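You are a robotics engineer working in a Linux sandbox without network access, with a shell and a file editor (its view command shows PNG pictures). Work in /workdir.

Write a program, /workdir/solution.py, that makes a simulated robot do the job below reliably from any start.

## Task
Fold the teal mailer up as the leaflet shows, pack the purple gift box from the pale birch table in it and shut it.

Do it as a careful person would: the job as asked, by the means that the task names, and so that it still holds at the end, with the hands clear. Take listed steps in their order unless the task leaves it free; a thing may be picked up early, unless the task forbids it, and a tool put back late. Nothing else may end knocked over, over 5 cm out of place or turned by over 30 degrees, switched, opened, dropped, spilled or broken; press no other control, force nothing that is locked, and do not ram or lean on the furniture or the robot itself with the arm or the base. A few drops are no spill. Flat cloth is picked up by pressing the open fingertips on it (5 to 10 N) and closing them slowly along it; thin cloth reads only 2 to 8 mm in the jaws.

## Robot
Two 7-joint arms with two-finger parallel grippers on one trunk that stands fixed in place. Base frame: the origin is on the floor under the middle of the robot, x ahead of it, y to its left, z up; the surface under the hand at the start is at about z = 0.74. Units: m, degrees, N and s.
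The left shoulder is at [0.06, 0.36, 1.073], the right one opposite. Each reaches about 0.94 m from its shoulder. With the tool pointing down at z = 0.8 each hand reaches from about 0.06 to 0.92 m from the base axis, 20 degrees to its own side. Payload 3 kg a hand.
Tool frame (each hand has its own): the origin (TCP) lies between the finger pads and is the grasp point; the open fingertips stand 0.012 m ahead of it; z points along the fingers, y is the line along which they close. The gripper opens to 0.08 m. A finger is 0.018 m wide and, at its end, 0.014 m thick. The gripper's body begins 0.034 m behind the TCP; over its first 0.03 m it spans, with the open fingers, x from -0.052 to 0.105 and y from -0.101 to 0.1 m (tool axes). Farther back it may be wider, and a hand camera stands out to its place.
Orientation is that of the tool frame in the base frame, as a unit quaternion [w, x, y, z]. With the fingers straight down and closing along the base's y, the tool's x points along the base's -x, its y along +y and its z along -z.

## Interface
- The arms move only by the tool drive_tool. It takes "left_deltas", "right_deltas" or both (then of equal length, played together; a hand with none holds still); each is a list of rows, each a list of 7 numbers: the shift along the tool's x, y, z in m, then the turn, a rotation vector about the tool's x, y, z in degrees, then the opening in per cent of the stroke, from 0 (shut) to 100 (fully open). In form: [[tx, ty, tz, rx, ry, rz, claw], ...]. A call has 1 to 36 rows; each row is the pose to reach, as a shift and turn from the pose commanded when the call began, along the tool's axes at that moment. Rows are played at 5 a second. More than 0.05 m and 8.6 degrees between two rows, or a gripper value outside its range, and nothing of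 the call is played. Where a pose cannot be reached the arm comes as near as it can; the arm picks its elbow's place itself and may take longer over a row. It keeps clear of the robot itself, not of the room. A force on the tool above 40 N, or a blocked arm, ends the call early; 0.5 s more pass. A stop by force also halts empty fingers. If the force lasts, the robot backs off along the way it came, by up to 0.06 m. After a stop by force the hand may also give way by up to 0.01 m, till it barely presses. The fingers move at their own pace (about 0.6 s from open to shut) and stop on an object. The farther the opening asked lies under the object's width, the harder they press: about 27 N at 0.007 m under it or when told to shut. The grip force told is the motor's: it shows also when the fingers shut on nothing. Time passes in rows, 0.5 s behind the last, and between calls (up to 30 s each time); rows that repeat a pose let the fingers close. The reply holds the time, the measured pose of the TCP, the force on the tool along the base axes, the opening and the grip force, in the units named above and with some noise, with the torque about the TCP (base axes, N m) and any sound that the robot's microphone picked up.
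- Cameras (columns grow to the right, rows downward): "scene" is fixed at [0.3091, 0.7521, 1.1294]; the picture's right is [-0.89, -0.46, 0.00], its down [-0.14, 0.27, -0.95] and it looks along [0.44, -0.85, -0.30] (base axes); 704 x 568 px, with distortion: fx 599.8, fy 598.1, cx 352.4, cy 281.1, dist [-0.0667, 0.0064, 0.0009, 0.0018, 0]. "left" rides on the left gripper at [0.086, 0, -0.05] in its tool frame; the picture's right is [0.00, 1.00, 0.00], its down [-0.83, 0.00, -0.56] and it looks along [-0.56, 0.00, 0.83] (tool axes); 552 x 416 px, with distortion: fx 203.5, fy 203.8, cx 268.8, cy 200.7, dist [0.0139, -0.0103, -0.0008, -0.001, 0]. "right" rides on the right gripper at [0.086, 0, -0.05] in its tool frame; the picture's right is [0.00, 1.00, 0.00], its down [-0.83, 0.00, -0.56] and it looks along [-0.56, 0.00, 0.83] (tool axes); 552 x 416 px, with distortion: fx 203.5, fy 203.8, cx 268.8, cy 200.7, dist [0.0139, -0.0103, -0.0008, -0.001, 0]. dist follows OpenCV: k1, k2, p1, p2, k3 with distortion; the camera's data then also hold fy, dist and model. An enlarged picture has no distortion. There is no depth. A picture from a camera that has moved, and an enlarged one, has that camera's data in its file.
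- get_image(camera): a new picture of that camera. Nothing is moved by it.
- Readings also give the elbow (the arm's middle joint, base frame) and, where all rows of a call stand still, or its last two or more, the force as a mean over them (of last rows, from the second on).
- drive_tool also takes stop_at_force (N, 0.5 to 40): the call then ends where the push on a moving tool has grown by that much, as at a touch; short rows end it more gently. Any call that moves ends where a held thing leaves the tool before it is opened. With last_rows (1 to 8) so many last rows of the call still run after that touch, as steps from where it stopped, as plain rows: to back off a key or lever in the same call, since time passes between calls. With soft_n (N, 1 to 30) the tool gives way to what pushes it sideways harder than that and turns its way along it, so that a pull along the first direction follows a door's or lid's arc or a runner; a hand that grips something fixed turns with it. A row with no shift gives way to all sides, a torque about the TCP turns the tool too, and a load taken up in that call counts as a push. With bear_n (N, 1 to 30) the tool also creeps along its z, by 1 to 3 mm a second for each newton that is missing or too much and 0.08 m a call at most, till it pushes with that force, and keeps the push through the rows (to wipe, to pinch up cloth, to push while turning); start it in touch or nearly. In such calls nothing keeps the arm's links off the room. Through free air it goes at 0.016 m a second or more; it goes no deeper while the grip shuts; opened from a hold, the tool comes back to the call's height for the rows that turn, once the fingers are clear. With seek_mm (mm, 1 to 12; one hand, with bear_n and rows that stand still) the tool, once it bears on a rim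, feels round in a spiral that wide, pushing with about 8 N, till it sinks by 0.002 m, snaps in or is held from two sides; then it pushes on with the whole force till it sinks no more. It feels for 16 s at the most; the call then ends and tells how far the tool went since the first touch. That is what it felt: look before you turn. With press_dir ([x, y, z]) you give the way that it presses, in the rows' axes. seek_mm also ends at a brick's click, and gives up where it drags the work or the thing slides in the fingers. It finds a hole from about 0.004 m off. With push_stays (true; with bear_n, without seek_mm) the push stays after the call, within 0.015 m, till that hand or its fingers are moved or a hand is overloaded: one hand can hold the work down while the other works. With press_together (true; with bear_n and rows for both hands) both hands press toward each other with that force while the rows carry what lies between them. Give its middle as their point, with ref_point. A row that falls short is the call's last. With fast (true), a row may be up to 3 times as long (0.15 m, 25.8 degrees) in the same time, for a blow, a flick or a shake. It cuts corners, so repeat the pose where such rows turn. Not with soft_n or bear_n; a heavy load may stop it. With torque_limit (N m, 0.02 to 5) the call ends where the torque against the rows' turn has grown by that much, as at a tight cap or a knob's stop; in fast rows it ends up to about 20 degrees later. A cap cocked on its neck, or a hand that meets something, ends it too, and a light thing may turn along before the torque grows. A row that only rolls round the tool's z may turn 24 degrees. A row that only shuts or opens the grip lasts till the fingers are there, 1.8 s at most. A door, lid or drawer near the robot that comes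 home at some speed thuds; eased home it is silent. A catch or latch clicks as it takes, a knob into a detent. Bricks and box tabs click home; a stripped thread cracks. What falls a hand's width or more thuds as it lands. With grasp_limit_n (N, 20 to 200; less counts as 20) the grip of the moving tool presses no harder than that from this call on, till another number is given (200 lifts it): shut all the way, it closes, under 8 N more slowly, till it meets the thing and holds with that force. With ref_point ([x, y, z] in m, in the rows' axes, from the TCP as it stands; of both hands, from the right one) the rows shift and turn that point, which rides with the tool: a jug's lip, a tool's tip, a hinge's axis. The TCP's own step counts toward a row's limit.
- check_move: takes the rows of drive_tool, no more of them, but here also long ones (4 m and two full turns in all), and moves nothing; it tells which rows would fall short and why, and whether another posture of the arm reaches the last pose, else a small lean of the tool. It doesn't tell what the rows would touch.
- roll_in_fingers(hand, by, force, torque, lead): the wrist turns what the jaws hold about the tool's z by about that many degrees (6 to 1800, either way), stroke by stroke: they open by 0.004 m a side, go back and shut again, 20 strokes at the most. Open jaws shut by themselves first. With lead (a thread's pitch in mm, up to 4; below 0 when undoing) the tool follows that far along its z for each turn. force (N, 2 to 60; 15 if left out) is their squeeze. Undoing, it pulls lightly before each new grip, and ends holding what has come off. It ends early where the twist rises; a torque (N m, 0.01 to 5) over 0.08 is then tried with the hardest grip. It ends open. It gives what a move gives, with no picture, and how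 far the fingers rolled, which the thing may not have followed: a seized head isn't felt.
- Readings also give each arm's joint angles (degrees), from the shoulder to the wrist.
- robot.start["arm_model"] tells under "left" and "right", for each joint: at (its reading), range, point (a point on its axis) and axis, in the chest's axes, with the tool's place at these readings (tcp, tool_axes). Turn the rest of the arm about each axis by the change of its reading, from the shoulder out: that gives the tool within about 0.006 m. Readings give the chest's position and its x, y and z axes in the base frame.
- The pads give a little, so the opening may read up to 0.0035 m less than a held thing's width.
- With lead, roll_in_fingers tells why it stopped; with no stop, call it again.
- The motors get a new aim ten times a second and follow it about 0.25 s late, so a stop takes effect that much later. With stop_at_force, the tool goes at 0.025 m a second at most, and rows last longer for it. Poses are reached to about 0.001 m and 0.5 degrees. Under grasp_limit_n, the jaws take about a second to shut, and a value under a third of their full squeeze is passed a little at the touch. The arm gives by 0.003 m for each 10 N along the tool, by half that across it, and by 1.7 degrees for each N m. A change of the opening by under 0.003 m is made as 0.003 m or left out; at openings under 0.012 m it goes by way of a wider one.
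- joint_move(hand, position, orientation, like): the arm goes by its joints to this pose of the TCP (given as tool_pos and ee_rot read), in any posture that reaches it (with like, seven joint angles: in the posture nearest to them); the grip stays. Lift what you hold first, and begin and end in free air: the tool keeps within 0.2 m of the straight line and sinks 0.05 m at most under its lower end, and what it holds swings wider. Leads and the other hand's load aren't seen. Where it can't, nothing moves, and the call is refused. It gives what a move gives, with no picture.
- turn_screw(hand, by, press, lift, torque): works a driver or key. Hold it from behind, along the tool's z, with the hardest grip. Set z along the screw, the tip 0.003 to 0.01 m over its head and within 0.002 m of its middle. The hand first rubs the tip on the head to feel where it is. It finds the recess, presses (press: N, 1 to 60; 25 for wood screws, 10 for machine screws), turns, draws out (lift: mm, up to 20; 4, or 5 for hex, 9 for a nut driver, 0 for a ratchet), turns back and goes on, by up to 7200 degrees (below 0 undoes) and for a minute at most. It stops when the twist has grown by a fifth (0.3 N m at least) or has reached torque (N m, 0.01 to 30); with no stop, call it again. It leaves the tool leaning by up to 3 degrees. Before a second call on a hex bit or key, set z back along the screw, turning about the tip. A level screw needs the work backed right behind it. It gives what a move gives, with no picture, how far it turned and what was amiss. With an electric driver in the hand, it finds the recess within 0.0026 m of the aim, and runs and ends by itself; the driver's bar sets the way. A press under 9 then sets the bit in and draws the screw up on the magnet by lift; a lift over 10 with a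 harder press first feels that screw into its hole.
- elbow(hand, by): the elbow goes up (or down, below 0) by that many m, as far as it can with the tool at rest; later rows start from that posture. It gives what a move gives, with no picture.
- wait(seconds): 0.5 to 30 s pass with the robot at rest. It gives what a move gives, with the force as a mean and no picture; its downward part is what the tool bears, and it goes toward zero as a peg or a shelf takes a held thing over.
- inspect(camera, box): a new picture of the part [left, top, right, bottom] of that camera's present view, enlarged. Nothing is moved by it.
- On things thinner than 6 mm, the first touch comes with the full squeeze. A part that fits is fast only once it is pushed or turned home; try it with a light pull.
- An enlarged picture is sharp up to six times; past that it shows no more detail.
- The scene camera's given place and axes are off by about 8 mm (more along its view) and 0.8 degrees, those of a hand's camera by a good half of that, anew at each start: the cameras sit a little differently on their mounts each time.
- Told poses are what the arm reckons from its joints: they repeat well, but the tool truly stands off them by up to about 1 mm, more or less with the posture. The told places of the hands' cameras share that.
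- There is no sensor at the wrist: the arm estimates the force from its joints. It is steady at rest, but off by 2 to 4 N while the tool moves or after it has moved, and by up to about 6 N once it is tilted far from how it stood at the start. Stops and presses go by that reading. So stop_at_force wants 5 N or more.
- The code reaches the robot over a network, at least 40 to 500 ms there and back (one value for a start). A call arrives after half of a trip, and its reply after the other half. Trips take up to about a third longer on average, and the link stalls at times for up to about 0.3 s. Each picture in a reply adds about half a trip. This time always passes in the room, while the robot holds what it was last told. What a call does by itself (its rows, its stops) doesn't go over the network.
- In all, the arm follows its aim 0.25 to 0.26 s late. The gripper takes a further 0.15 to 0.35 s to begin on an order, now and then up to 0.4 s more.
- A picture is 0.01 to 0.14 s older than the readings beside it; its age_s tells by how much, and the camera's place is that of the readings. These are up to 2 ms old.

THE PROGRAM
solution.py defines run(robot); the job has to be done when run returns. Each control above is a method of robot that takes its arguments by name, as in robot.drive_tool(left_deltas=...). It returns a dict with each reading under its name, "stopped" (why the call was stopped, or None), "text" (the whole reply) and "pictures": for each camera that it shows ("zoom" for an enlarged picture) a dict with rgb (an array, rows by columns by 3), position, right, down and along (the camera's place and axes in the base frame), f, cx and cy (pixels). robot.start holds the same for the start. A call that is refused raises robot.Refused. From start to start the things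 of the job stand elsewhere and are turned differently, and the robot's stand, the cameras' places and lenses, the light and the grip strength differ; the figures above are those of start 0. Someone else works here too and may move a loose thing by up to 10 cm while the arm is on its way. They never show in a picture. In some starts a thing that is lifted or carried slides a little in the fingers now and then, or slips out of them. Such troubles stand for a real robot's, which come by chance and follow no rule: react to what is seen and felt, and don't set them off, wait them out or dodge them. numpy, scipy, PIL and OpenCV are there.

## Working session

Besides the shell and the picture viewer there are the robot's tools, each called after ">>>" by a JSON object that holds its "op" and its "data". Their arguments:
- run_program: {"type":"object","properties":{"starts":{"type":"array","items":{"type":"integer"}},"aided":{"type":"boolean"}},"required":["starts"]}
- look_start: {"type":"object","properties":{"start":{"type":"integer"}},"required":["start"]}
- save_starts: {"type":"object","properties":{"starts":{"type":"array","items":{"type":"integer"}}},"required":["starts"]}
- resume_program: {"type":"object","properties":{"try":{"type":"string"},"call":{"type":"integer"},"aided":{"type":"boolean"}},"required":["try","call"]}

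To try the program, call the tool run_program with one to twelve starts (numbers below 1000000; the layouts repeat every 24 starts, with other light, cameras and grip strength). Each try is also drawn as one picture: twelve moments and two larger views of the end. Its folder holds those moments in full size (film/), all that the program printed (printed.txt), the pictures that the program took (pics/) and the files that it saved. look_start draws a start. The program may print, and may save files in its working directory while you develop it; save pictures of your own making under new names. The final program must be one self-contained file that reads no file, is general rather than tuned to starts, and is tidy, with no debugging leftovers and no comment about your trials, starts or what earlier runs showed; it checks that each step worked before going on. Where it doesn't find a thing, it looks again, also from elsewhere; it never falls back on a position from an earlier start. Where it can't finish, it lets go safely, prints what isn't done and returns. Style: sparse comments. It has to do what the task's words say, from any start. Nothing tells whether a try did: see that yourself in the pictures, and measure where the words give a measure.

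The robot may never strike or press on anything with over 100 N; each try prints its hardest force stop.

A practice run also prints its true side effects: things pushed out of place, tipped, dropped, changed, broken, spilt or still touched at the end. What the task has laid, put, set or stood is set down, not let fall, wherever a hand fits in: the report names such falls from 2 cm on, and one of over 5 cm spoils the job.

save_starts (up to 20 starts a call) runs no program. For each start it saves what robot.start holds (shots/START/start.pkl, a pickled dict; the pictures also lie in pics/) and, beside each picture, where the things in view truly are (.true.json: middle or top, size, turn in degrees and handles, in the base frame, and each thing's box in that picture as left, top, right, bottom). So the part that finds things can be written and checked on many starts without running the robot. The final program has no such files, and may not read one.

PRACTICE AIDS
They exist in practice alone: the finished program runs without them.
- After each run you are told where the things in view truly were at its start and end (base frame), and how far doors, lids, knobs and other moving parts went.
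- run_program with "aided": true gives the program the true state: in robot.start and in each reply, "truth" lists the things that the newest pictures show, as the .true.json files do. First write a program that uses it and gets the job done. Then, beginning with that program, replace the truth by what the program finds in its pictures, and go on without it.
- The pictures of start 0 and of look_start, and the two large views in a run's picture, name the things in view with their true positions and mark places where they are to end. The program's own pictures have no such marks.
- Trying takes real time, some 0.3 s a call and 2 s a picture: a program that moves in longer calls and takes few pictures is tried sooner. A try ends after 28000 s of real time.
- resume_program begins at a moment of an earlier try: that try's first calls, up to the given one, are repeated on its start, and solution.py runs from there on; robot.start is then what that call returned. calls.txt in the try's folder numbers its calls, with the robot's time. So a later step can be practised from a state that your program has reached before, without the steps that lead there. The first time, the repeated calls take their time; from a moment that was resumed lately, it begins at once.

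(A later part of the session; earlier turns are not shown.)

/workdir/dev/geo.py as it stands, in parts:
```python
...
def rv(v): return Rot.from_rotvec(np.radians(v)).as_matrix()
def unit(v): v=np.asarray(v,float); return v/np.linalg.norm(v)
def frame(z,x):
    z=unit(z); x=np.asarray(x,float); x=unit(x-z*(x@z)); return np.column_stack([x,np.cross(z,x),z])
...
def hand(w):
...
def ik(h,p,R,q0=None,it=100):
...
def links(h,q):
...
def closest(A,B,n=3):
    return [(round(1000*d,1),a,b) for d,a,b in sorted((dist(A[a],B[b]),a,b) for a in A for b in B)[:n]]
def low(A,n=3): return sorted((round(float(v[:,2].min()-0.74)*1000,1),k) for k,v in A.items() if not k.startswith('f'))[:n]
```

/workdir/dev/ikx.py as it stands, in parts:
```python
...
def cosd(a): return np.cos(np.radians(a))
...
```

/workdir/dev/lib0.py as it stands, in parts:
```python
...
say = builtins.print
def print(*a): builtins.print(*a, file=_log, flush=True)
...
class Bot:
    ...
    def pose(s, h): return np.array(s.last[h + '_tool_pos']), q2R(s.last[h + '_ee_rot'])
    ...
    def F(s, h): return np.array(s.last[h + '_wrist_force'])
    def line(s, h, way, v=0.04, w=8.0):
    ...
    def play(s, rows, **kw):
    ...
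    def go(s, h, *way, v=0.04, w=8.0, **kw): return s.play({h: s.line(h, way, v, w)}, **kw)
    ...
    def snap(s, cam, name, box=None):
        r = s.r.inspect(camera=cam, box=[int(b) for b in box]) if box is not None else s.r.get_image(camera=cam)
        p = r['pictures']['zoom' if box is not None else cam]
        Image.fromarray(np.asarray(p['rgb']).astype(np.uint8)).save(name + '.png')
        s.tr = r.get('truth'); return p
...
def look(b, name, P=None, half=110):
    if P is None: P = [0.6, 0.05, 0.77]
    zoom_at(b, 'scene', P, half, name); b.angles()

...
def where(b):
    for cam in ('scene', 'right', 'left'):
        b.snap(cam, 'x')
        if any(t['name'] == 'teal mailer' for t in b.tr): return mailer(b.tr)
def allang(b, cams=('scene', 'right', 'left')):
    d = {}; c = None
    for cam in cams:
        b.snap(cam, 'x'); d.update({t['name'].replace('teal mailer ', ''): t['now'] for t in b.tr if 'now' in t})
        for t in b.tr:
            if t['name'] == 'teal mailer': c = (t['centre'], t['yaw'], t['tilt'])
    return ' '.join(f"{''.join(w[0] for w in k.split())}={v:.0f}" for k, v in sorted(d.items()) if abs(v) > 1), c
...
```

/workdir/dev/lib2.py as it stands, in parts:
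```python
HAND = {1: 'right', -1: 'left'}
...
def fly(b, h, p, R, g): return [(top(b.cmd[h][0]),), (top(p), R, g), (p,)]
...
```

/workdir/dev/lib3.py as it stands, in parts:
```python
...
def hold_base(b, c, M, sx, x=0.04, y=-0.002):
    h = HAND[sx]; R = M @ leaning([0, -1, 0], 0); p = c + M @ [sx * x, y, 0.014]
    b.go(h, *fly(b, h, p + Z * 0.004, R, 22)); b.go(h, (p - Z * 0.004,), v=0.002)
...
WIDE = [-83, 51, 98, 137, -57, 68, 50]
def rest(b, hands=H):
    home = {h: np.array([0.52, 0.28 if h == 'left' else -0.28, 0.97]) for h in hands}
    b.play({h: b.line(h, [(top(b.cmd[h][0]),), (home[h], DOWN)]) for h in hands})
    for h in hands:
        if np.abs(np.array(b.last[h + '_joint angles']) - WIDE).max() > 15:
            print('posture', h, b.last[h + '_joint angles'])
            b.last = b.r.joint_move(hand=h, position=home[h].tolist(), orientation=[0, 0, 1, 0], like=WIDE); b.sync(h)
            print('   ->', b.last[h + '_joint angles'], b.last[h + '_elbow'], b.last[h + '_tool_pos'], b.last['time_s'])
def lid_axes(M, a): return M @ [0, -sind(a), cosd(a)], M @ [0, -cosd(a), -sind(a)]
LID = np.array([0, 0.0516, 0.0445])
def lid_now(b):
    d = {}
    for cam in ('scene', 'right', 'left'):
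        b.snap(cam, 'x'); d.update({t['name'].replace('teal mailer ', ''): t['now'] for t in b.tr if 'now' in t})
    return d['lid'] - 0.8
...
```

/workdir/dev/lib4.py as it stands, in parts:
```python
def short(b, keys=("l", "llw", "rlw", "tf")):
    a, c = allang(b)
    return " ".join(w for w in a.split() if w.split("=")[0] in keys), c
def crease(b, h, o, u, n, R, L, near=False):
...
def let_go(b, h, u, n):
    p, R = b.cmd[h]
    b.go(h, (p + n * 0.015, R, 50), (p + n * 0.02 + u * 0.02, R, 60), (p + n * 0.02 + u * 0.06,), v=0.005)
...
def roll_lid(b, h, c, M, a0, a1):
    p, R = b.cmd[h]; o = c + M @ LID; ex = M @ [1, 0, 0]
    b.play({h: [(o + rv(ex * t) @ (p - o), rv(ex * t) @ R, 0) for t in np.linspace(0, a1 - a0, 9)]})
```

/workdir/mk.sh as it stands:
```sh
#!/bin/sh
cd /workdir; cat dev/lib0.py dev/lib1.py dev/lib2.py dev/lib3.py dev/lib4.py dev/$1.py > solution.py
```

View /workdir/runs/046_start0/film.png

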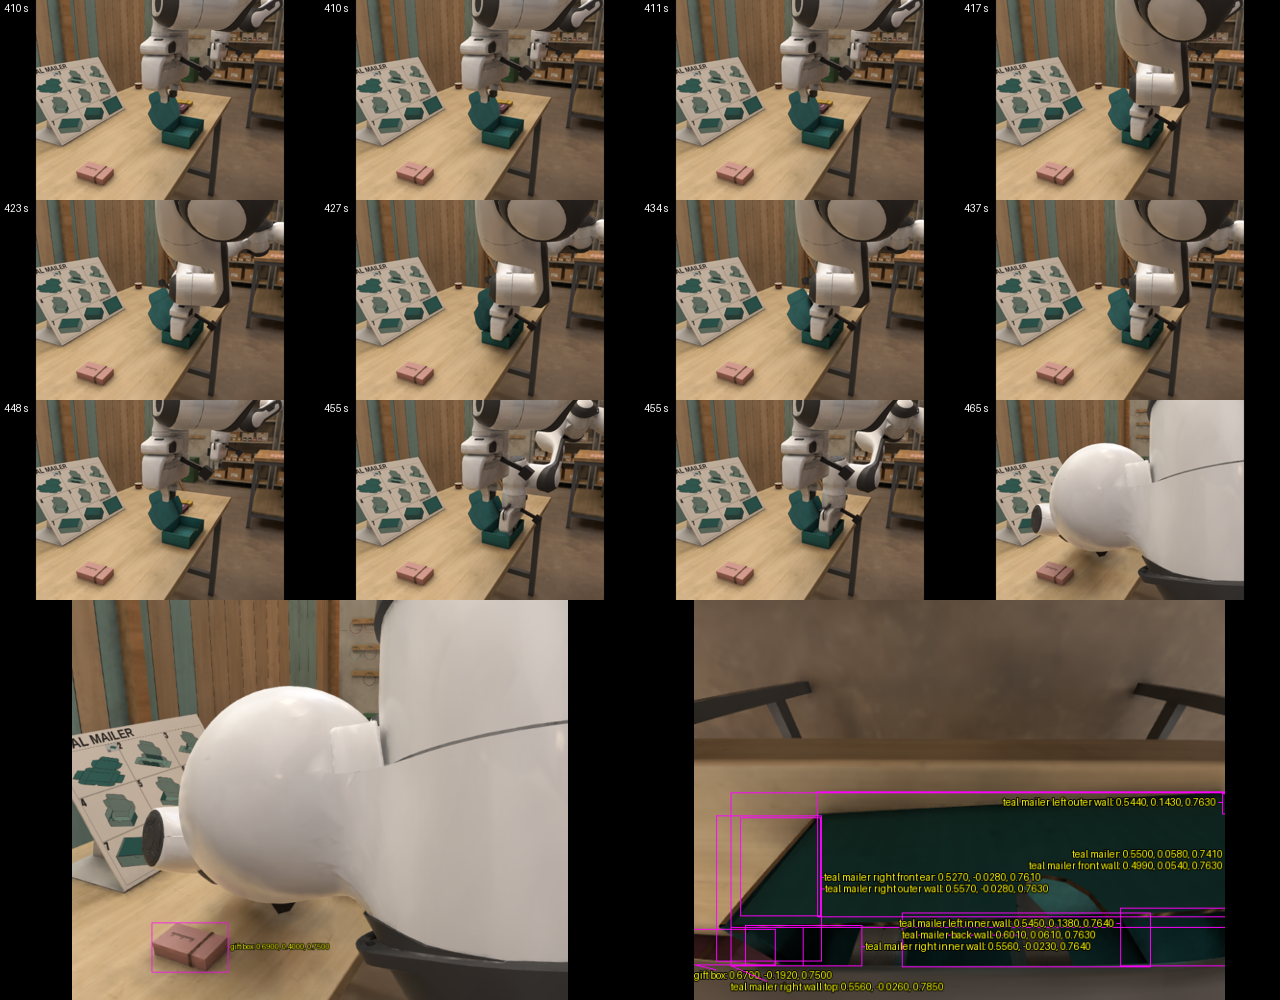

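```bash
cd /workdir && tail -12 runs/046_start0/calls.txt && cat > dev/e28.py <<'E'
def main(robot):
    b = Bot(robot); c, M = where(b); e, n = lid_axes(M, -28.8); p, R = b.cmd['left']; b.grip['left'] = 42.5
    say(b.F('left'), b.F('right'))
    for k in range(1, 10):
        try: b.go('left', (p + n * 0.004 * k,))
        except SystemError as x: say(x, b.last['text'][-900:]); break
        say(k, b.F('left'), b.F('right'), b.pose('right')[0], *short(b))
    b.snap('left', 'a'); b.snap('right', 'b')
E
./mk.sh e28
```

```text
324 449.2 s get_image
325 453.0 s drive_tool
326 454.4 s drive_tool
327 454.5 s get_image
328 454.9 s get_image
329 455.2 s get_image
330 455.5 s get_image
331 461.1 s drive_tool
332 461.2 s get_image
333 461.6 s get_image
334 461.9 s get_image
335 464.7 s drive_tool
```

>>> {"op": "resume_program", "data": {"try": "046_start0", "call": 334, "aided": true}}

```text
start 0: the program ran to its end; ended at 479 s after 39 calls; force stops 0; side effects: po box is still touched; po box left dust is still touched; picture: runs/047_start0/film.png
truly, at the start (base frame, m): teal mailer middle [0.604, 0.042, 0.741], turned -89.0 degrees; gift box middle [0.67, -0.192, 0.75], turned -89.0 degrees; teal mailer inside top [0.608, 0.042, 0.742], turned -89.0 degrees; gift box middle [0.69, -0.28, 0.75], turned 3.0 degrees; teal mailer left inner wall middle [0.602, 0.198, 0.741], turned to 0.0 degrees (shut 90.0, open 0.0); teal mailer left wall top middle [0.602, 0.174, 0.741], turned to 0.0 degrees (shut 90.0, open 0.0); teal mailer right inner wall middle [0.605, -0.114, 0.741], turned to 0.0 degrees (shut 90.0, open 0.0); teal mailer left outer wall middle [0.603, 0.15, 0.741], turned to -0.0 degrees (shut 90.0, open 0.0); teal mailer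 right wall top middle [0.605, -0.091, 0.741], turned to 0.0 degrees (shut 90.0, open 0.0); teal mailer left back ear middle [0.674, 0.147, 0.741], turned to 0.0 degrees (shut 90.0, open 0.0); teal mailer left front ear middle [0.531, 0.146, 0.741], turned to -0.0 degrees (shut 90.0, open 0.0); teal mailer right outer wall middle [0.605, -0.066, 0.741], turned to -0.0 degrees (shut 90.0, open 0.0); gift box middle [0.69, 0.4, 0.75], turned 5.0 degrees; teal mailer right front ear middle [0.533, -0.064, 0.741], turned to -0.0 degrees (shut 90.0, open 0.0); teal mailer right back ear middle [0.676, -0.063, 0.741], turned to 0.0 degrees (shut 90.0, open 0.0); teal mailer left lid wing middle [0.75, 0.136, 0.741], turned to 0.0 degrees (shut 90.0, open 0.0)
truly, at the end (base frame, m): teal mailer middle [0.557, 0.06, 0.741], turned -90.0 degrees; gift box middle [0.67, -0.192, 0.75], turned -89.0 degrees; teal mailer left lid wing middle [0.611, 0.153, 0.837], turned to 12.0 degrees (shut 90.0, open 0.0); teal mailer front wall middle [0.506, 0.06, 0.763], turned to 90.0 degrees (shut 90.0, open 0.0); teal mailer right front ear middle [0.528, -0.024, 0.761], turned to 89.4 degrees (shut 90.0, open 0.0); teal mailer right inner wall middle [0.558, -0.021, 0.764], turned to 89.4 degrees (shut 90.0, open 0.0); teal mailer right outer wall middle [0.558, -0.026, 0.763], turned to 89.4 degrees (shut 90.0, open 0.0); teal mailer right wall top middle [0.558, -0.024, 0.785], turned to 89.7 degrees (shut 90.0, open 0.0); teal mailer back wall middle [0.608, 0.06, 0.763], turned to 91.4 degrees (shut 90.0, open 0.0); teal mailer left wall top middle [0.557, 0.144, 0.785], turned to 87.4 degrees (shut 90.0, open 0.0); teal mailer left outer wall middle [0.557, 0.146, 0.763], turned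 to 89.4 degrees (shut 90.0, open 0.0); teal mailer left inner wall middle [0.557, 0.141, 0.764], turned to 91.7 degrees (shut 90.0, open 0.0); teal mailer right lid wing middle [0.599, -0.016, 0.839], turned to 95.6 degrees (shut 90.0, open 0.0); teal mailer lid middle [0.614, 0.06, 0.834], turned to -9.1 degrees (shut 90.0, open 0.0); gift box middle [0.69, 0.4, 0.75], turned 5.0 degrees; gift box middle [0.69, -0.28, 0.75], turned 3.0 degrees
truly, parts that move: teal mailer left inner wall turns from 90 (shut) to 0 (open) degrees: 0 at the start, 0 to 91.7 on the way, 91.7 at the end; teal mailer left wall top turns from 90 (shut) to 0 (open) degrees: 0 at the start, 0 to 87.4 on the way, 87.4 at the end; teal mailer right inner wall turns from 90 (shut) to 0 (open) degrees: 0 at the start, 0 to 89.4 on the way, 89.4 at the end; teal mailer left outer wall turns from 90 (shut) to 0 (open) degrees: -0 at the start, -0 to 89.4 on the way, 89.4 at the end; teal mailer right wall top turns from 90 (shut) to 0 (open) degrees: 0 at the start, 0 to 89.7 on the way, 89.7 at the end; teal mailer left back ear turns from 90 (shut) to 0 (open) degrees: 0 at the start, 0 to 89.4 on the way, 89.4 at the end; teal mailer left front ear turns from 90 (shut) to 0 (open) degrees: -0 at the start, -0 to -0 on the way, -0 at the end; teal mailer right outer wall turns from 90 (shut) to 0 (open) degrees: -0 at the start, -0 to 89.4 on the way, 89.4 at the end
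[-0.8  1.8 -0.4] [-0.2  0.2  8.3]
1 [ 1.1  1.4 -0.6] [-0.1 -0.2  8.5] [0.5355 0.0306 0.754 ] llw=-1 l=-28 rlw=96 tf=1 ([0.558, 0.06, 0.741], -90.0, 0)
2 [2.1 1.4 0. ] [ 0.2 -0.3  8.1] [0.5355 0.0306 0.754 ] llw=-1 l=-28 tf=1 ([0.558, 0.06, 0.741], -90.0, 0)
3 [ 0.3  1.8 -0.5] [ 0.2 -0.1  8.2] [0.5355 0.0306 0.754 ] l=-26 tf=1 ([0.558, 0.06, 0.741], -90.0, 0)
4 [1.6 0.6 0.8] [-0.5 -0.2  8.9] [0.5355 0.0306 0.754 ] llw=3 l=-22 tf=1 ([0.558, 0.06, 0.741], -90.0, 0)
5 [ 1.8  1.7 -0.1] [-0.3 -0.8  8.7] [0.5355 0.0306 0.754 ] llw=6 l=-19 rlw=96 tf=1 ([0.558, 0.06, 0.741], -90.0, 0)
6 [ 0.9  0.6 -0.6] [-0.3 -0.3  8.6] [0.5355 0.0306 0.754 ] llw=8 l=-17 rlw=96 tf=1 ([0.558, 0.06, 0.741], -90.0, 0)
7 [0.7 1.  0. ] [-0.5 -0.6  9.1] [0.5354 0.0306 0.754 ] llw=9 l=-13 rlw=96 tf=1 ([0.558, 0.06, 0.741], -90.0, 0)
8 [ 1.9  1.6 -0.8] [-0.7 -1.2  8.5] [0.5352 0.0304 0.754 ] llw=11 l=-12 rlw=96 tf=1 ([0.557, 0.06, 0.741], -90.0, 0)
9 [ 2.   2.1 -0.1] [-1.5 -1.5  9.5] [0.5352 0.0304 0.754 ] llw=12 l=-9 rlw=96 tf=1 ([0.557, 0.06, 0.741], -90.0, 0)
```

```bash
cd /workdir && cat > dev/e28.py <<'E'
def main(robot):
    b = Bot(robot); c, M = where(b); e, n = lid_axes(M, -28.8); p, R = b.cmd['left']; b.grip['left'] = 42.5; u = M @ [-1, 0, 0]
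    say(b.F('left'), b.F('right'), b.last['right_joint angles'])
    for k, (du, dn) in enumerate([(0, 0.027), (-0.003, 0.033), (-0.007, 0.042), (-0.017, 0.049), (-0.025, 0.048)]):
        try: b.go('left', (p + n * dn + u * du,), v=0.004)
        except SystemError as x: say(x, b.last['text'][-900:]); break
        say(k, b.F('left'), b.F('right'), b.pose('right')[0], b.last['right_joint angles'], *short(b))
    b.snap('left', 'a'); b.snap('right', 'b')
E
./mk.sh e28
```

```text
(no output)
```

>>> {"op": "resume_program", "data": {"try": "046_start0", "call": 334, "aided": true}}

```text
start 0: the program ran to its end; ended at 475 s after 23 calls; force stops 0; side effects: po box is still touched; po box left dust is still touched; picture: runs/048_start0/film.png
truly, at the start (base frame, m): teal mailer middle [0.604, 0.042, 0.741], turned -89.0 degrees; gift box middle [0.67, -0.192, 0.75], turned -89.0 degrees; teal mailer inside top [0.608, 0.042, 0.742], turned -89.0 degrees; gift box middle [0.69, -0.28, 0.75], turned 3.0 degrees; teal mailer left inner wall middle [0.602, 0.198, 0.741], turned to 0.0 degrees (shut 90.0, open 0.0); teal mailer left wall top middle [0.602, 0.174, 0.741], turned to 0.0 degrees (shut 90.0, open 0.0); teal mailer right inner wall middle [0.605, -0.114, 0.741], turned to 0.0 degrees (shut 90.0, open 0.0); teal mailer left outer wall middle [0.603, 0.15, 0.741], turned to -0.0 degrees (shut 90.0, open 0.0); teal mailer right wall top middle [0.605, -0.091, 0.741], turned to 0.0 degrees (shut 90.0, open 0.0); teal mailer left back ear middle [0.674, 0.147, 0.741], turned to 0.0 degrees (shut 90.0, open 0.0); teal mailer left front ear middle [0.531, 0.146, 0.741], turned to -0.0 degrees (shut 90.0, open 0.0); teal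 mailer right outer wall middle [0.605, -0.066, 0.741], turned to -0.0 degrees (shut 90.0, open 0.0); gift box middle [0.69, 0.4, 0.75], turned 5.0 degrees; teal mailer right front ear middle [0.533, -0.064, 0.741], turned to -0.0 degrees (shut 90.0, open 0.0); teal mailer right back ear middle [0.676, -0.063, 0.741], turned to 0.0 degrees (shut 90.0, open 0.0); teal mailer left lid wing middle [0.75, 0.136, 0.741], turned to 0.0 degrees (shut 90.0, open 0.0)
truly, at the end (base frame, m): teal mailer middle [0.558, 0.058, 0.741], turned -90.0 degrees; gift box middle [0.67, -0.192, 0.75], turned -89.0 degrees; teal mailer left lid wing middle [0.597, 0.146, 0.837], turned to 45.0 degrees (shut 90.0, open 0.0); teal mailer front wall middle [0.507, 0.058, 0.763], turned to 90.0 degrees (shut 90.0, open 0.0); teal mailer right front ear middle [0.528, -0.025, 0.761], turned to 89.4 degrees (shut 90.0, open 0.0); teal mailer right inner wall middle [0.557, -0.023, 0.764], turned to 89.4 degrees (shut 90.0, open 0.0); teal mailer right outer wall middle [0.557, -0.028, 0.763], turned to 89.4 degrees (shut 90.0, open 0.0); teal mailer right wall top middle [0.557, -0.026, 0.785], turned to 89.7 degrees (shut 90.0, open 0.0); teal mailer back wall middle [0.608, 0.058, 0.763], turned to 91.7 degrees (shut 90.0, open 0.0); teal mailer left wall top middle [0.558, 0.142, 0.785], turned to 87.4 degrees (shut 90.0, open 0.0); teal mailer lid middle [0.607, 0.058, 0.835], turned to -1.6 degrees (shut 90.0, open 0.0); teal mailer left outer wall middle [0.558, 0.144, 0.763], turned to 89.4 degrees (shut 90.0, open 0.0); teal mailer left inner wall middle [0.558, 0.139, 0.764], turned to 91.7 degrees (shut 90.0, open 0.0); teal mailer right lid wing middle [0.591, -0.018, 0.837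], turned to 95.5 degrees (shut 90.0, open 0.0); gift box middle [0.69, 0.4, 0.75], turned 5.0 degrees; gift box middle [0.69, -0.28, 0.75], turned 3.0 degrees
truly, parts that move: teal mailer left inner wall turns from 90 (shut) to 0 (open) degrees: 0 at the start, 0 to 91.7 on the way, 91.7 at the end; teal mailer left wall top turns from 90 (shut) to 0 (open) degrees: 0 at the start, 0 to 87.4 on the way, 87.4 at the end; teal mailer right inner wall turns from 90 (shut) to 0 (open) degrees: 0 at the start, 0 to 89.4 on the way, 89.4 at the end; teal mailer left outer wall turns from 90 (shut) to 0 (open) degrees: -0 at the start, -0 to 89.4 on the way, 89.4 at the end; teal mailer right wall top turns from 90 (shut) to 0 (open) degrees: 0 at the start, 0 to 89.7 on the way, 89.7 at the end; teal mailer left back ear turns from 90 (shut) to 0 (open) degrees: 0 at the start, 0 to 0 on the way, 0 at the end; teal mailer left front ear turns from 90 (shut) to 0 (open) degrees: -0 at the start, -0 to -0 on the way, -0 at the end; teal mailer right outer wall turns from 90 (shut) to 0 (open) degrees: -0 at the start, -0 to 89.4 on the way, 89.4 at the end
[-0.8  1.8 -0.4] [-0.2  0.2  8.3] [-10.6, 62.6, 53.9, 105.0, -66.7, 51.3, 76.9]
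0 [ 1.1  2.2 -0.9] [-0.4 -0.2  8.6] [0.5355 0.0306 0.7541] [-10.6, 62.5, 53.9, 105.0, -66.7, 51.3, 76.9] llw=10 l=-15 rlw=96 tf=1 ([0.558, 0.06, 0.741], -90.0, 0)
1 [ 2.3  2.7 -1. ] [-0.4 -0.6  8.7] [0.5354 0.0306 0.7541] [-10.6, 62.5, 53.9, 105.0, -66.7, 51.3, 76.9] llw=13 l=-10 rlw=96 tf=1 ([0.558, 0.06, 0.741], -90.0, 0)
2 [2.1 1.8 0. ] [-0.9 -1.6  8.6] [0.5351 0.0301 0.7541] [-10.7, 62.5, 53.9, 105.1, -66.7, 51.3, 76.9] llw=11 l=-1 rlw=96 ([0.557, 0.059, 0.741], -90.0, 0)
3 [ 0.9  5.2 -1.5] [-1.1 -2.1  9.1] [0.5352 0.0301 0.754 ] [-10.6, 62.5, 53.8, 105.1, -66.7, 51.3, 77.0] llw=31 rlw=96 ([0.557, 0.059, 0.741], -90.0, 0)
4 [ 0.5  4.8 -0.6] [ 0.1 -2.1  9.4] [0.5357 0.0298 0.754 ] [-10.7, 62.5, 53.8, 105.1, -66.7, 51.3, 77.1] llw=45 l=-2 rlw=96 ([0.558, 0.058, 0.741], -90.0, 0)
```

```bash
cd /workdir && cat > dev/chk.py <<'E'
import sys; sys.path.insert(0,'/workdir/dev')
from geo import *
sind=lambda a:np.sin(np.radians(a)); cosd=lambda a:np.cos(np.radians(a))
Z=np.array([0,0,1.]); WIDE=[-83,51,98,137,-57,68,50]; HAND={1:'right',-1:'left'}
def leaning(l, lean):
    l = unit(l); return frame(-Z * cosd(lean) - l * sind(lean), l)
def track(h,poses,q=WIDE):
    p0=np.array([0.52,0.28 if h=='left' else -0.28,0.97]);R0=frame([0,0,-1],[-1,0,0]); out=[]
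    for p,R,*w in [(np.array([*poses[0][0][:2],0.97]),poses[0][1])]+list(poses):
        d=Rot.from_matrix(R0.T@R).as_rotvec()
        for t in np.linspace(0,1,8): q,e,m=ik(h,p0+(p-p0)*t,R0@Rot.from_rotvec(t*d).as_matrix(),q,it=14)
        p0,R0=p,R
        W={k:v@R.T+p for k,v in hand(w[0] if w else 0).items()}; W.update(links(h,q)); out.append((W,(q.round().astype(int),round(e,4),round(m))))
    return out[1:]
E
cat > tmp/t.py <<'E'
import sys; sys.path.insert(0,'dev')
from chk import *
M=rv([0,0,-90])
for xc in (0.52,0.665):
  c=np.array([xc,0.02,0.74])
  for sx in (1,-1):
    h=HAND[sx]; a=-28; e=M@[0,-sind(a),cosd(a)]; n=M@[0,-cosd(a),-sind(a)]; u=M@[sx,0,0]; o=c+M@[sx*0.078,0.0516,0.0445]
    Hd=track(HAND[-sx],[(c+M@[-sx*0.035,-0.022,0.014],M@leaning([0,-1,0],0),0.018)])[0]
    ps=[]
    for be in (0,45,55):
        d=u*cosd(be)+n*sind(be); R=frame(-d*sind(75)-e*cosd(75),-d); ps.append((o+e*0.062+d*0.027,R,0.002))
    for (W,i),be in zip(track(h,ps),(0,45,55)): print(xc,h,be,i,closest(W,Hd[0],1),low(W,1))
  e=Z; u=M@[-1,0,0]; o=c+M@[0,0.0516,0.0445]; R=frame(-u*sind(66)-e*cosd(66),-u)
  L=track('left',[(o+u*0.049+e*0.05-R@[0.009,0,0.012],R,0.004)])[0]
  for x,ln in ((0,15),(-0.01,20)):
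    R=frame(-e*cosd(ln)+u*sind(ln),-u)
    for W,i in track('right',[(o-u*x+e*s+M@[0,-nn,0]-R@[-0.009,0,0.012],R,0.034) for s,nn in((0.128,-0.04),(0.1,0.01),(0.0675,0))]): print(' tuck',x,i,closest(W,L[0],1))
E
python3 tmp/t.py
```

```text
0.52 right 0 (array([-31,  54,  45, 112,  58,  51,  66]), np.float64(0.0), 45) [(np.float64(47.0), 'f-tip', 'body')] [(44.6, 'body')]
0.52 right 45 (array([-16,  34,  42, 123, 136,  20,  28]), np.float64(0.0001), 28) [(np.float64(0.0), 'body', 'pilot')] [(82.1, 'body')]
0.52 right 55 (array([ 13,  26,  15, 123, 153,  21,  30]), np.float64(0.0001), 11) [(np.float64(0.0), 'body', 'pilot')] [(91.6, 'body')]
0.52 left 0 (array([-35,  52,  44, 113,  55,  54,  66]), np.float64(0.0), 47) [(np.float64(47.0), 'f+tip', 'body')] [(44.6, 'body')]
0.52 left 45 (array([-23,  32,  44, 126, 130,  21,  31]), np.float64(0.0), 34) [(np.float64(0.0), 'body', 'cable')] [(82.1, 'body')]
0.52 left 55 (array([  2,  25,  22, 127, 148,  22,  29]), np.float64(0.0001), 16) [(np.float64(0.0), 'body', 'cable')] [(91.6, 'body')]
 tuck 0 (array([-24,  50,  63, 105, -42,  47, -35]), np.float64(0.0), 49) [(np.float64(40.5), 'f-tip', 'body')]
 tuck 0 (array([-20,  40,  56, 116, -33,  36, -36]), np.float64(0.0), 58) [(np.float64(40.5), 'blk', 'cam')]
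 tuck 0 (array([-12,  40,  46, 115, -28,  31, -41]), np.float64(0.0), 59) [(np.float64(41.9), 'blk', 'cam')]
 tuck -0.01 (array([-25,  52,  64, 106, -41,  43, -36]), np.float64(0.0), 47) [(np.float64(44.7), 'blk', 'cam')]
 tuck -0.01 (array([-22,  42,  57, 117, -33,  31, -38]), np.float64(0.0), 57) [(np.float64(37.5), 'blk', 'cam')]
 tuck -0.01 (array([-14,  42,  49, 116, -28,  27, -43]), np.float64(0.0), 57) [(np.float64(38.0), 'blk', 'cam')]
0.665 right 0 (array([-11,  65,  28,  74,  58,  68,  80]), np.float64(0.0), 34) [(np.float64(47.0), 'f-tip', 'body')] [(44.6, 'body')]
0.665 right 45 (array([ -1,  45,  27,  98, 104,  18,  62]), np.float64(0.0), 51) [(np.float64(0.0), 'body', 'pilot')] [(82.1, 'body')]
0.665 right 55 (array([  7,  44,  20,  95, 124,  10,  52]), np.float64(0.0), 40) [(np.float64(0.0), 'body', 'pilot')] [(91.6, 'body')]
0.665 left 0 (array([-15,  64,  28,  75,  56,  70,  79]), np.float64(0.0), 35) [(np.float64(47.0), 'f+tip', 'body')] [(44.6, 'body')]
0.665 left 45 (array([ -5,  43,  27, 102, 102,  21,  62]), np.float64(0.0), 54) [(np.float64(0.0), 'body', 'cable')] [(82.1, 'body')]
0.665 left 55 (array([  2,  42,  23,  99, 120,  12,  52]), np.float64(0.0), 44) [(np.float64(0.0), 'body', 'cable')] [(91.6, 'body')]
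 tuck 0 (array([ -2,  61,  47,  65, -30,  61, -53]), np.float64(0.0), 38) [(np.float64(40.5), 'f-tip', 'body')]
 tuck 0 (array([ -2,  50,  38,  84, -20,  48, -54]), np.float64(0.0), 49) [(np.float64(40.5), 'blk', 'cam')]
 tuck 0 (array([  5,  52,  30,  81, -13,  46, -59]), np.float64(0.0), 47) [(np.float64(41.9), 'blk', 'cam')]
 tuck -0.01 (array([ -4,  62,  49,  67, -28,  57, -54]), np.float64(0.0), 37) [(np.float64(44.7), 'blk', 'cam')]
 tuck -0.01 (array([ -3,  51,  40,  85, -16,  44, -57]), np.float64(0.0), 48) [(np.float64(37.5), 'blk', 'cam')]
 tuck -0.01 (array([  3,  53,  32,  82,  -9,  42, -62]), np.float64(0.0), 46) [(np.float64(38.0), 'blk', 'cam')]
```

```bash
cd /workdir && cat >> dev/lib4.py <<'E'
def hold_wall(b, c, M, sx, lean=35, y=-0.012, yaw=0.3, x=0.0867, press=0.006):
    h = HAND[sx]; R = leaning(M @ [sx, -yaw, 0], lean); at = lambda z: c + M @ [sx * x, y, z] - R @ [0, 0, 0.012]
    b.go(h, *fly(b, h, at(0.053), R, 0), (None,)); b.go(h, (at(0.047 - press),), v=0.002); say('held', b.F(h))
def squeeze(b, h, o, u, n, R, L, phi0, near=False):
    rep = lambda s: say(s, b.last[h + '_width'], b.F(h), *short(b))
    lead = R @ [-0.009 * np.sign(R[:, 0] @ u), 0, 0.012]
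    def at(uu, pad, w): return o + u * uu + n * (pad - w / 2) - lead, R, w / 0.0008
    edge = lambda phi, gap=0: at(L * cosd(phi) + 0.001 + gap, L * sind(phi) - np.interp(phi, [25, 90], [0.008, 0.0105]), 0.034)
    b.go(h, edge(phi0, 0.025), (None,), edge(phi0, 0.006), v=0.01)
    b.play({h: [edge(phi0, 0.003)] + [edge(a) for a in np.linspace(phi0, 55, 7)]}); rep(55)
    b.play({h: [edge(a) for a in np.linspace(55, 90, 7)]}); rep(90)
    rows = []
    for phi in np.linspace(95, 150, 10):
        r = np.interp(phi, [90, 150], [L - 0.0105, L - 0.008]); pad = r * sind(phi) + 0.001
        rows.append(at(r * cosd(phi), pad, pad + np.interp(phi, [100, 140], [0.009, 0.002])))
    b.play({h: rows}); rep(150)
    b.go(h, at(-(L - 0.006), 0.002, 0), *[(None,)] * 5); rep('shut')
def wing(b, c, M, sx, a):
    h = HAND[sx]; e, n = lid_axes(M, a); u = M @ [sx, 0, 0]; o = c + M @ (LID + [sx * 0.078, 0, 0])
    def pinch(be, g, r=0.028):
        d = u * cosd(be) + n * sind(be); return o + e * 0.062 + d * r, frame(-d * sind(75) - e * cosd(75), -d), g
    b.go(h, *fly(b, h, *pinch(0, 50, 0.07)), (None,), pinch(0, 50)); b.go(h, pinch(0, 0), *[(None,)] * 4); say('pinch', b.last[h + '_width'], b.F(h), *short(b))
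    b.play({h: [pinch(t, 0) for t in np.linspace(0, 48, 10)]}); say('turned', b.F(h), *short(b))
    b.play({h: [pinch(t, 0) for t in np.linspace(48, 27, 5)] + [pinch(27, 25)] * 4 + [pinch(27, 25, r) for r in (0.04, 0.055, 0.07)]}); say('free', *short(b))
    squeeze(b, h, o + e * 0.058, u, n, frame(-u * sind(66) - e * cosd(66), -u), 0.035, 25)
E
cat > dev/e27.py <<'E'
def main(robot):
    b = Bot(robot)
    for sx in (1, -1):
        c, M = where(b); a = lid_now(b); say(*short(b))
        hold_wall(b, c, M, -sx); say(*short(b)); c, M = where(b)
        wing(b, c, M, sx, a); e, n = lid_axes(M, a)
        if sx == 1: let_go(b, 'right', M @ [1, 0, 0], n); rest(b)
    rest(b, ['right']); roll_lid(b, 'left', c, M, a, 0); say('up', b.F('left'), *short(b))
    e, n = lid_axes(M, 0); ex = M @ [1, 0, 0]
    crease(b, 'right', c + M @ LID + e * 0.0995 - ex * 0.015, e, n, frame(-e * cosd(15) - ex * sind(15), ex), 0.038)
    let_go(b, 'right', e, n); say('free', *short(b)); roll_lid(b, 'left', c, M, 0, -20); say('back', *short(b)); e, n = lid_axes(M, -20)
    let_go(b, 'left', -ex, n); rest(b); say('free', *allang(b)); look(b, 'w2', c + Z * 0.06, 110)
E
./mk.sh e27
```

```text
(no output)
```

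>>> {"op": "resume_program", "data": {"try": "040_start0", "call": 281, "aided": true}}

```text
start 0: the program ran to its end; ended at 548 s after 129 calls; force stops 0; side effects: none; picture: runs/049_start0/film.png
truly, at the start (base frame, m): teal mailer middle [0.604, 0.042, 0.741], turned -89.0 degrees; gift box middle [0.67, -0.192, 0.75], turned -89.0 degrees; teal mailer inside top [0.608, 0.042, 0.742], turned -89.0 degrees; gift box middle [0.69, -0.28, 0.75], turned 3.0 degrees; teal mailer left inner wall middle [0.602, 0.198, 0.741], turned to 0.0 degrees (shut 90.0, open 0.0); teal mailer left wall top middle [0.602, 0.174, 0.741], turned to 0.0 degrees (shut 90.0, open 0.0); teal mailer right inner wall middle [0.605, -0.114, 0.741], turned to 0.0 degrees (shut 90.0, open 0.0); teal mailer left outer wall middle [0.603, 0.15, 0.741], turned to -0.0 degrees (shut 90.0, open 0.0); teal mailer right wall top middle [0.605, -0.091, 0.741], turned to 0.0 degrees (shut 90.0, open 0.0); teal mailer left back ear middle [0.674, 0.147, 0.741], turned to 0.0 degrees (shut 90.0, open 0.0); teal mailer left front ear middle [0.531, 0.146, 0.741], turned to -0.0 degrees (shut 90.0, open 0.0); teal mailer right outer wall middle [0.605, -0.066, 0.741], turned to -0.0 degrees (shut 90.0, open 0.0); gift box middle [0.69, 0.4, 0.75], turned 5.0 degrees; teal mailer right front ear middle [0.533, -0.064, 0.741], turned to -0.0 degrees (shut 90.0, open 0.0); teal mailer right back ear middle [0.676, -0.063, 0.741], turned to 0.0 degrees (shut 90.0, open 0.0); teal mailer left lid wing middle [0.75, 0.136, 0.741], turned to 0.0 degrees (shut 90.0, open 0.0)
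truly, at the end (base frame, m): teal mailer middle [0.573, 0.053, 0.741], turned -86.0 degrees; gift box middle [0.67, -0.192, 0.75], turned -89.0 degrees; teal mailer inside top [0.577, 0.053, 0.742], turned -86.0 degrees; teal mailer left lid wing middle [0.614, 0.13, 0.839], turned to 103.6 degrees (shut 90.0, open 0.0); teal mailer left wall top middle [0.567, 0.137, 0.785], turned to 87.4 degrees (shut 90.0, open 0.0); teal mailer left outer wall middle [0.566, 0.139, 0.763], turned to 89.4 degrees (shut 90.0, open 0.0); teal mailer left front ear middle [0.537, 0.134, 0.761], turned to 89.4 degrees (shut 90.0, open 0.0); teal mailer left inner wall middle [0.567, 0.134, 0.764], turned to 91.6 degrees (shut 90.0, open 0.0); teal mailer tuck flap middle [0.626, 0.057, 0.887], turned to 88.5 degrees (shut 90.0, open 0.0); teal mailer left back ear middle [0.596, 0.139, 0.761], turned to 89.4 degrees (shut 90.0, open 0.0); gift box middle [0.69, -0.28, 0.75], turned 3.0 degrees; teal mailer lid middle [0.634, 0.058, 0.834], turned to -12.8 degrees (shut 90.0, open 0.0); teal mailer right lid wing middle [0.635, -0.035, 0.837], turned to 22.4 degrees (shut 90.0, open 0.0); gift box middle [0.69, 0.4, 0.75], turned 5.0 degrees; teal mailer front wall middle [0.522, 0.049, 0.763], turned to 90.0 degrees (shut 90.0, open 0.0); teal mailer right wall top middle [0.579, -0.031, 0.785], turned to 89.7 degrees (shut 90.0, open 0.0)
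truly, parts that move: teal mailer left inner wall turns from 90 (shut) to 0 (open) degrees: 0 at the start, 0 to 91.7 on the way, 91.6 at the end; teal mailer left wall top turns from 90 (shut) to 0 (open) degrees: 0 at the start, 0 to 87.4 on the way, 87.4 at the end; teal mailer right inner wall turns from 90 (shut) to 0 (open) degrees: 0 at the start, 0 to 89.4 on the way, 89.4 at the end; teal mailer left outer wall turns from 90 (shut) to 0 (open) degrees: -0 at the start, -0 to 90.6 on the way, 89.4 at the end; teal mailer right wall top turns from 90 (shut) to 0 (open) degrees: 0 at the start, 0 to 89.7 on the way, 89.7 at the end; teal mailer left back ear turns from 90 (shut) to 0 (open) degrees: 0 at the start, 0 to 89.4 on the way, 89.4 at the end; teal mailer left front ear turns from 90 (shut) to 0 (open) degrees: -0 at the start, -0 to 89.4 on the way, 89.4 at the end; teal mailer right outer wall turns from 90 (shut) to 0 (open) degrees: -0 at the start, -0 to 90.5 on the way, 89.4 at the end
llw=-1 l=-28 tf=1 ([0.558, 0.06, 0.741], -90.0, 0)
held [ 1.1  1.5 14.3]
llw=-1 l=-28 tf=1 ([0.558, 0.06, 0.742], -90.0, 1)
pinch 0.0015 [-0.8  0.  -1.7] llw=-1 l=-28 tf=1 ([0.559, 0.06, 0.741], -89.0, 0)
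turned [-1.6  1.  -1.3] llw=-1 l=-27 rlw=48 tf=1 ([0.559, 0.06, 0.741], -89.0, 0)
free llw=-1 l=-29 rlw=22 tf=1 ([0.56, 0.06, 0.741], -89.0, 0)
55 0.0337 [ 1.6 -1.6 -1.9] llw=-1 l=-29 rlw=23 tf=1 ([0.559, 0.06, 0.741], -89.0, 0)
90 0.0337 [-0.6 -1.3 -1.5] llw=-1 l=-29 rlw=23 tf=1 ([0.559, 0.06, 0.741], -89.0, 0)
150 0.017 [ 1.7 -6.7  0.2] llw=-1 l=-28 rlw=24 tf=1 ([0.564, 0.064, 0.742], -86.0, 1)
shut 0.0044 [  5.  -10.3   3. ] llw=-1 l=-26 rlw=15 tf=1 ([0.565, 0.065, 0.743], -85.0, 2)
llw=-1 l=-21 rlw=22 tf=1 ([0.566, 0.063, 0.741], -84.0, 0)
held [-2.4 -1.6 12.3]
llw=-1 l=-21 rlw=22 tf=1 ([0.566, 0.063, 0.741], -84.0, 0)
pinch 0.0019 [0.4 1.2 2. ] l=-22 rlw=22 tf=1 ([0.566, 0.063, 0.741], -85.0, 0)
turned [ 0.6 -0.2  3.2] llw=48 l=-22 rlw=22 tf=1 ([0.566, 0.064, 0.741], -84.0, 0)
free llw=22 l=-22 rlw=22 tf=1 ([0.566, 0.063, 0.741], -84.0, 0)
55 0.034 [1.3 3.5 1.5] llw=48 l=-23 rlw=22 tf=1 ([0.567, 0.063, 0.741], -85.0, 0)
90 0.034 [ 0.   3.7 -0.1] llw=84 l=-26 rlw=22 ([0.567, 0.063, 0.742], -85.0, 1)
150 0.0166 [-0.7  3.2  1.1] llw=135 l=-24 rlw=22 tf=1 ([0.568, 0.063, 0.745], -86.0, 3)
shut 0.0041 [-0.9  1.8  2.4] llw=172 l=-22 rlw=22 tf=1 ([0.568, 0.063, 0.745], -85.0, 3)
up [1.3 1.  0.9] llw=172 l=-1 rlw=22 tf=1 ([0.571, 0.058, 0.744], -81.0, 2)
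at 0.034 [ 0.4  1.  -0.7] llw=172 l=-1 rlw=22 tf=1 ([0.572, 0.058, 0.745], -81.0, 2)
fw 0.0337 [5.  0.3 2.3] llw=172 rlw=22 tf=64 ([0.573, 0.058, 0.744], -81.0, 2)
90 0.034 [ 0.5 -0.8  3.9] llw=172 rlw=22 tf=98 ([0.573, 0.058, 0.744], -81.0, 2)
150 0.0185 [1.9 0.1 6.4] llw=172 rlw=22 tf=148 ([0.571, 0.058, 0.744], -81.0, 2)
shut 0.0144 [-1.3 -2.1  6.3] llw=172 rlw=22 tf=157 ([0.573, 0.059, 0.744], -81.0, 2)
free llw=172 l=-3 rlw=22 tf=89 ([0.574, 0.056, 0.744], -81.0, 3)
back llw=172 l=-13 rlw=22 tf=89 ([0.57, 0.056, 0.751], -81.0, 8)
free bw=90 fw=90 lbe=89 lfe=89 liw=92 llw=104 low=89 lwt=87 l=-13 rlw=22 row=89 rwt=90 tf=88 ([0.573, 0.053, 0.741], -86.0, 0)
```

```bash
cd /workdir && cat > tmp/t.py <<'E'
import sys; sys.path.insert(0,'dev')
from chk import *
M=rv([0,0,-90])
for xc in (0.52,0.665):
  c=np.array([xc,0.02,0.74])
  for sx in (1,-1):
    h=HAND[sx]
    for yw,x,y in ((35,0.042,-0.018),(50,0.045,-0.012),(65,0.045,-0.012)):
     Hd=track(HAND[-sx],[(c+M@[-sx*x,y,0.014],M@leaning([-sx*sind(yw),-cosd(yw),0],0),0.0)])[0]; res=[]
     for a in (-32,-15):
      e=M@[0,-sind(a),cosd(a)]; n=M@[0,-cosd(a),-sind(a)]; u=M@[sx,0,0]; o=c+M@[sx*0.078,0.0516,0.0445]
      ps=[]
      for be in (0,48):
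        d=u*cosd(be)+n*sind(be); R=frame(-d*sind(75)-e*cosd(75),-d); ps.append((o+e*0.062+d*0.027,R,0.002))
      W,i=track(h,ps)[1]; res+=closest(W,Hd[0],1)
      lidp=[np.array([c+M@[0,0.0516,0.0445]+e*s+M@[xx,0,0]+n*t for s,xx in pts for t in (0,0.001)]) for pts in ([(0,-0.078),(0,0.078),(0.137,-0.073),(0.137,0.073)],[(0,-sx*0.078),(0.02,-sx*0.102),(0.043,-sx*0.113),(0.083,-sx*0.113),(0.095,-sx*0.078)])]
      lidp.append(np.array([c+M@[0,0.0516,0.0445]+e*s+M@[-sx*(0.078+t),0,0]+n*r for s,r in [(0,0),(0.02,0.024),(0.043,0.035),(0.083,0.035),(0.095,0)] for t in (0,0.001)]))
      res+=closest(dict(lid=lidp[0],flat=lidp[1],wing=lidp[2]),Hd[0],1)
     print(xc,h,yw,Hd[1][0],Hd[1][2],[(float(a),b,c_) for a,b,c_ in res])
E
python3 tmp/t.py
```

```text
0.52 right 35 [-18  49  47 123 -63  38  40] 50 [(7.9, 'body', 'pilot'), (2.7, 'wing', 'body'), (0.0, 'body', 'pilot'), (0.0, 'wing', 'body')]
0.52 right 50 [-20  50  49 122 -65  40  25] 49 [(26.5, 'body', 'pilot'), (0.0, 'flat', 'body'), (8.8, 'body', 'pilot'), (0.0, 'flat', 'cable')]
0.52 right 65 [-21  52  51 122 -67  41  11] 47 [(43.0, 'body', 'pilot'), (0.0, 'wing', 'cable'), (30.7, 'body', 'pilot'), (0.0, 'lid', 'cable')]
0.52 left 35 [-11  49  45 119 -59  39  41] 50 [(36.9, 'body', 'cable'), (0.1, 'wing', 'pilot'), (8.1, 'body', 'body'), (0.0, 'wing', 'pilot')]
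0.52 left 50 [-13  51  47 118 -62  40  26] 48 [(44.5, 'body', 'l7'), (0.0, 'flat', 'body'), (20.1, 'body', 'body'), (0.0, 'flat', 'pilot')]
0.52 left 65 [-14  52  49 118 -63  42  12] 47 [(42.8, 'body', 'cable'), (0.0, 'flat', 'body'), (40.3, 'f-tip', 'body'), (0.0, 'lid', 'body')]
0.665 right 35 [-10  58  41  96 -50  46  20] 41 [(7.9, 'body', 'pilot'), (2.7, 'wing', 'body'), (0.0, 'body', 'pilot'), (0.0, 'wing', 'body')]
0.665 right 50 [-10  59  42  95 -52  47   5] 40 [(26.5, 'body', 'pilot'), (0.0, 'flat', 'body'), (8.8, 'body', 'pilot'), (0.0, 'flat', 'cable')]
0.665 right 65 [-11  60  43  95 -53  48  -9] 39 [(43.0, 'body', 'pilot'), (0.0, 'wing', 'cable'), (30.7, 'body', 'pilot'), (0.0, 'lid', 'cable')]
0.665 left 35 [ -4  60  40  91 -48  48  21] 39 [(36.9, 'body', 'cable'), (0.1, 'wing', 'pilot'), (8.1, 'body', 'body'), (0.0, 'wing', 'pilot')]
0.665 left 50 [ -5  61  41  90 -49  49   6] 38 [(43.5, 'l5', 'l6'), (0.0, 'flat', 'body'), (20.1, 'body', 'body'), (0.0, 'flat', 'pilot')]
0.665 left 65 [ -5  61  42  90 -50  49  -9] 38 [(42.8, 'body', 'cable'), (0.0, 'flat', 'body'), (40.3, 'f-tip', 'body'), (0.0, 'lid', 'body')]
```

```bash
cd /workdir && cat >> dev/lib4.py <<'E'
def prebend(b, c, M, a):
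    e, n = lid_axes(M, a)
    def pinch(sx, be, g, r=0.028):
        u = M @ [sx, 0, 0]; d = u * cosd(be) + n * sind(be)
        return c + M @ (LID + [sx * 0.078, 0, 0]) + e * 0.062 + d * r, frame(-d * sind(75) - e * cosd(75), -d), g
    S = (-1, 1)
    b.play({HAND[s]: b.line(HAND[s], fly(b, HAND[s], *pinch(s, 0, 50, 0.07))) for s in S})
    b.play({HAND[s]: b.line(HAND[s], [pinch(s, 0, 50), (None,), pinch(s, 0, 0)] + [(None,)] * 4, v=0.015) for s in S}); say('pinch', b.last['left_width'], b.last['right_width'], *short(b))
    b.play({HAND[s]: [pinch(s, t, 0) for t in np.linspace(0, 52, 10)] for s in S}); say('turned', b.F('left'), b.F('right'), *short(b))
    b.play({HAND[s]: [pinch(s, t, 0) for t in np.linspace(52, 25, 5)] + [pinch(s, 25, 25)] * 4 + [pinch(s, 25, 25, r) for r in (0.04, 0.055, 0.07)] for s in S}); say('free', *short(b))
def squeeze(b, c, M, sx, a):
    h = HAND[sx]; e, n = lid_axes(M, a); u = M @ [sx, 0, 0]; o = c + M @ (LID + [sx * 0.078, 0, 0]) + e * 0.047; L = 0.035
    R = frame(-u * sind(66) - e * cosd(66), -u)
    rep = lambda s: say(s, b.last[h + '_width'], b.F(h), *short(b))
    lead = R @ [0.009, 0, 0.012]
    def at(uu, pad, w=0.034): return o + u * uu + n * (pad - w / 2) - lead, R, w / 0.0008
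    b.go(h, *fly(b, h, *at(0.06, 0.003)), (None,), at(0.04, 0.003))
    b.go(h, at(0.029, 0.004), at(0.021, 0.015), v=0.003); rep(55)
    b.go(h, at(0.012, 0.0215), at(0.001, 0.0245), v=0.004); rep(90)
    rows = []
    for phi in np.linspace(95, 150, 10):
        r = np.interp(phi, [90, 150], [L - 0.0105, L - 0.008]); pad = r * sind(phi) + 0.001
        rows.append(at(r * cosd(phi), pad, pad + np.interp(phi, [100, 140], [0.009, 0.002])))
    b.play({h: rows}); rep(150)
    b.go(h, at(-(L - 0.006), 0.002, 0), *[(None,)] * 5); rep('shut')
E
cat > dev/e27.py <<'E'
def main(robot):
    b = Bot(robot); c, M = where(b); prebend(b, c, M, lid_now(b)); rest(b)
    for sx in (1, -1):
        c, M = where(b); a = lid_now(b)
        hold_base(b, c, M, -sx, x=0.03, y=-0.022)
        squeeze(b, c, M, sx, a); e, n = lid_axes(M, a)
        if sx == 1: let_go(b, 'right', M @ [1, 0, 0], n); rest(b)
    rest(b, ['right']); roll_lid(b, 'left', c, M, a, 0); say('up', b.F('left'), *short(b))
    e, n = lid_axes(M, 0); ex = M @ [1, 0, 0]
    crease(b, 'right', c + M @ LID + e * 0.0995 - ex * 0.015, e, n, frame(-e * cosd(15) - ex * sind(15), ex), 0.038)
    let_go(b, 'right', e, n); say('free', *short(b))
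    let_go(b, 'left', -ex, n); rest(b); say('free', *allang(b)); look(b, 'w2', c + Z * 0.06, 110)
E
./mk.sh e27
```

```text
(no output)
```

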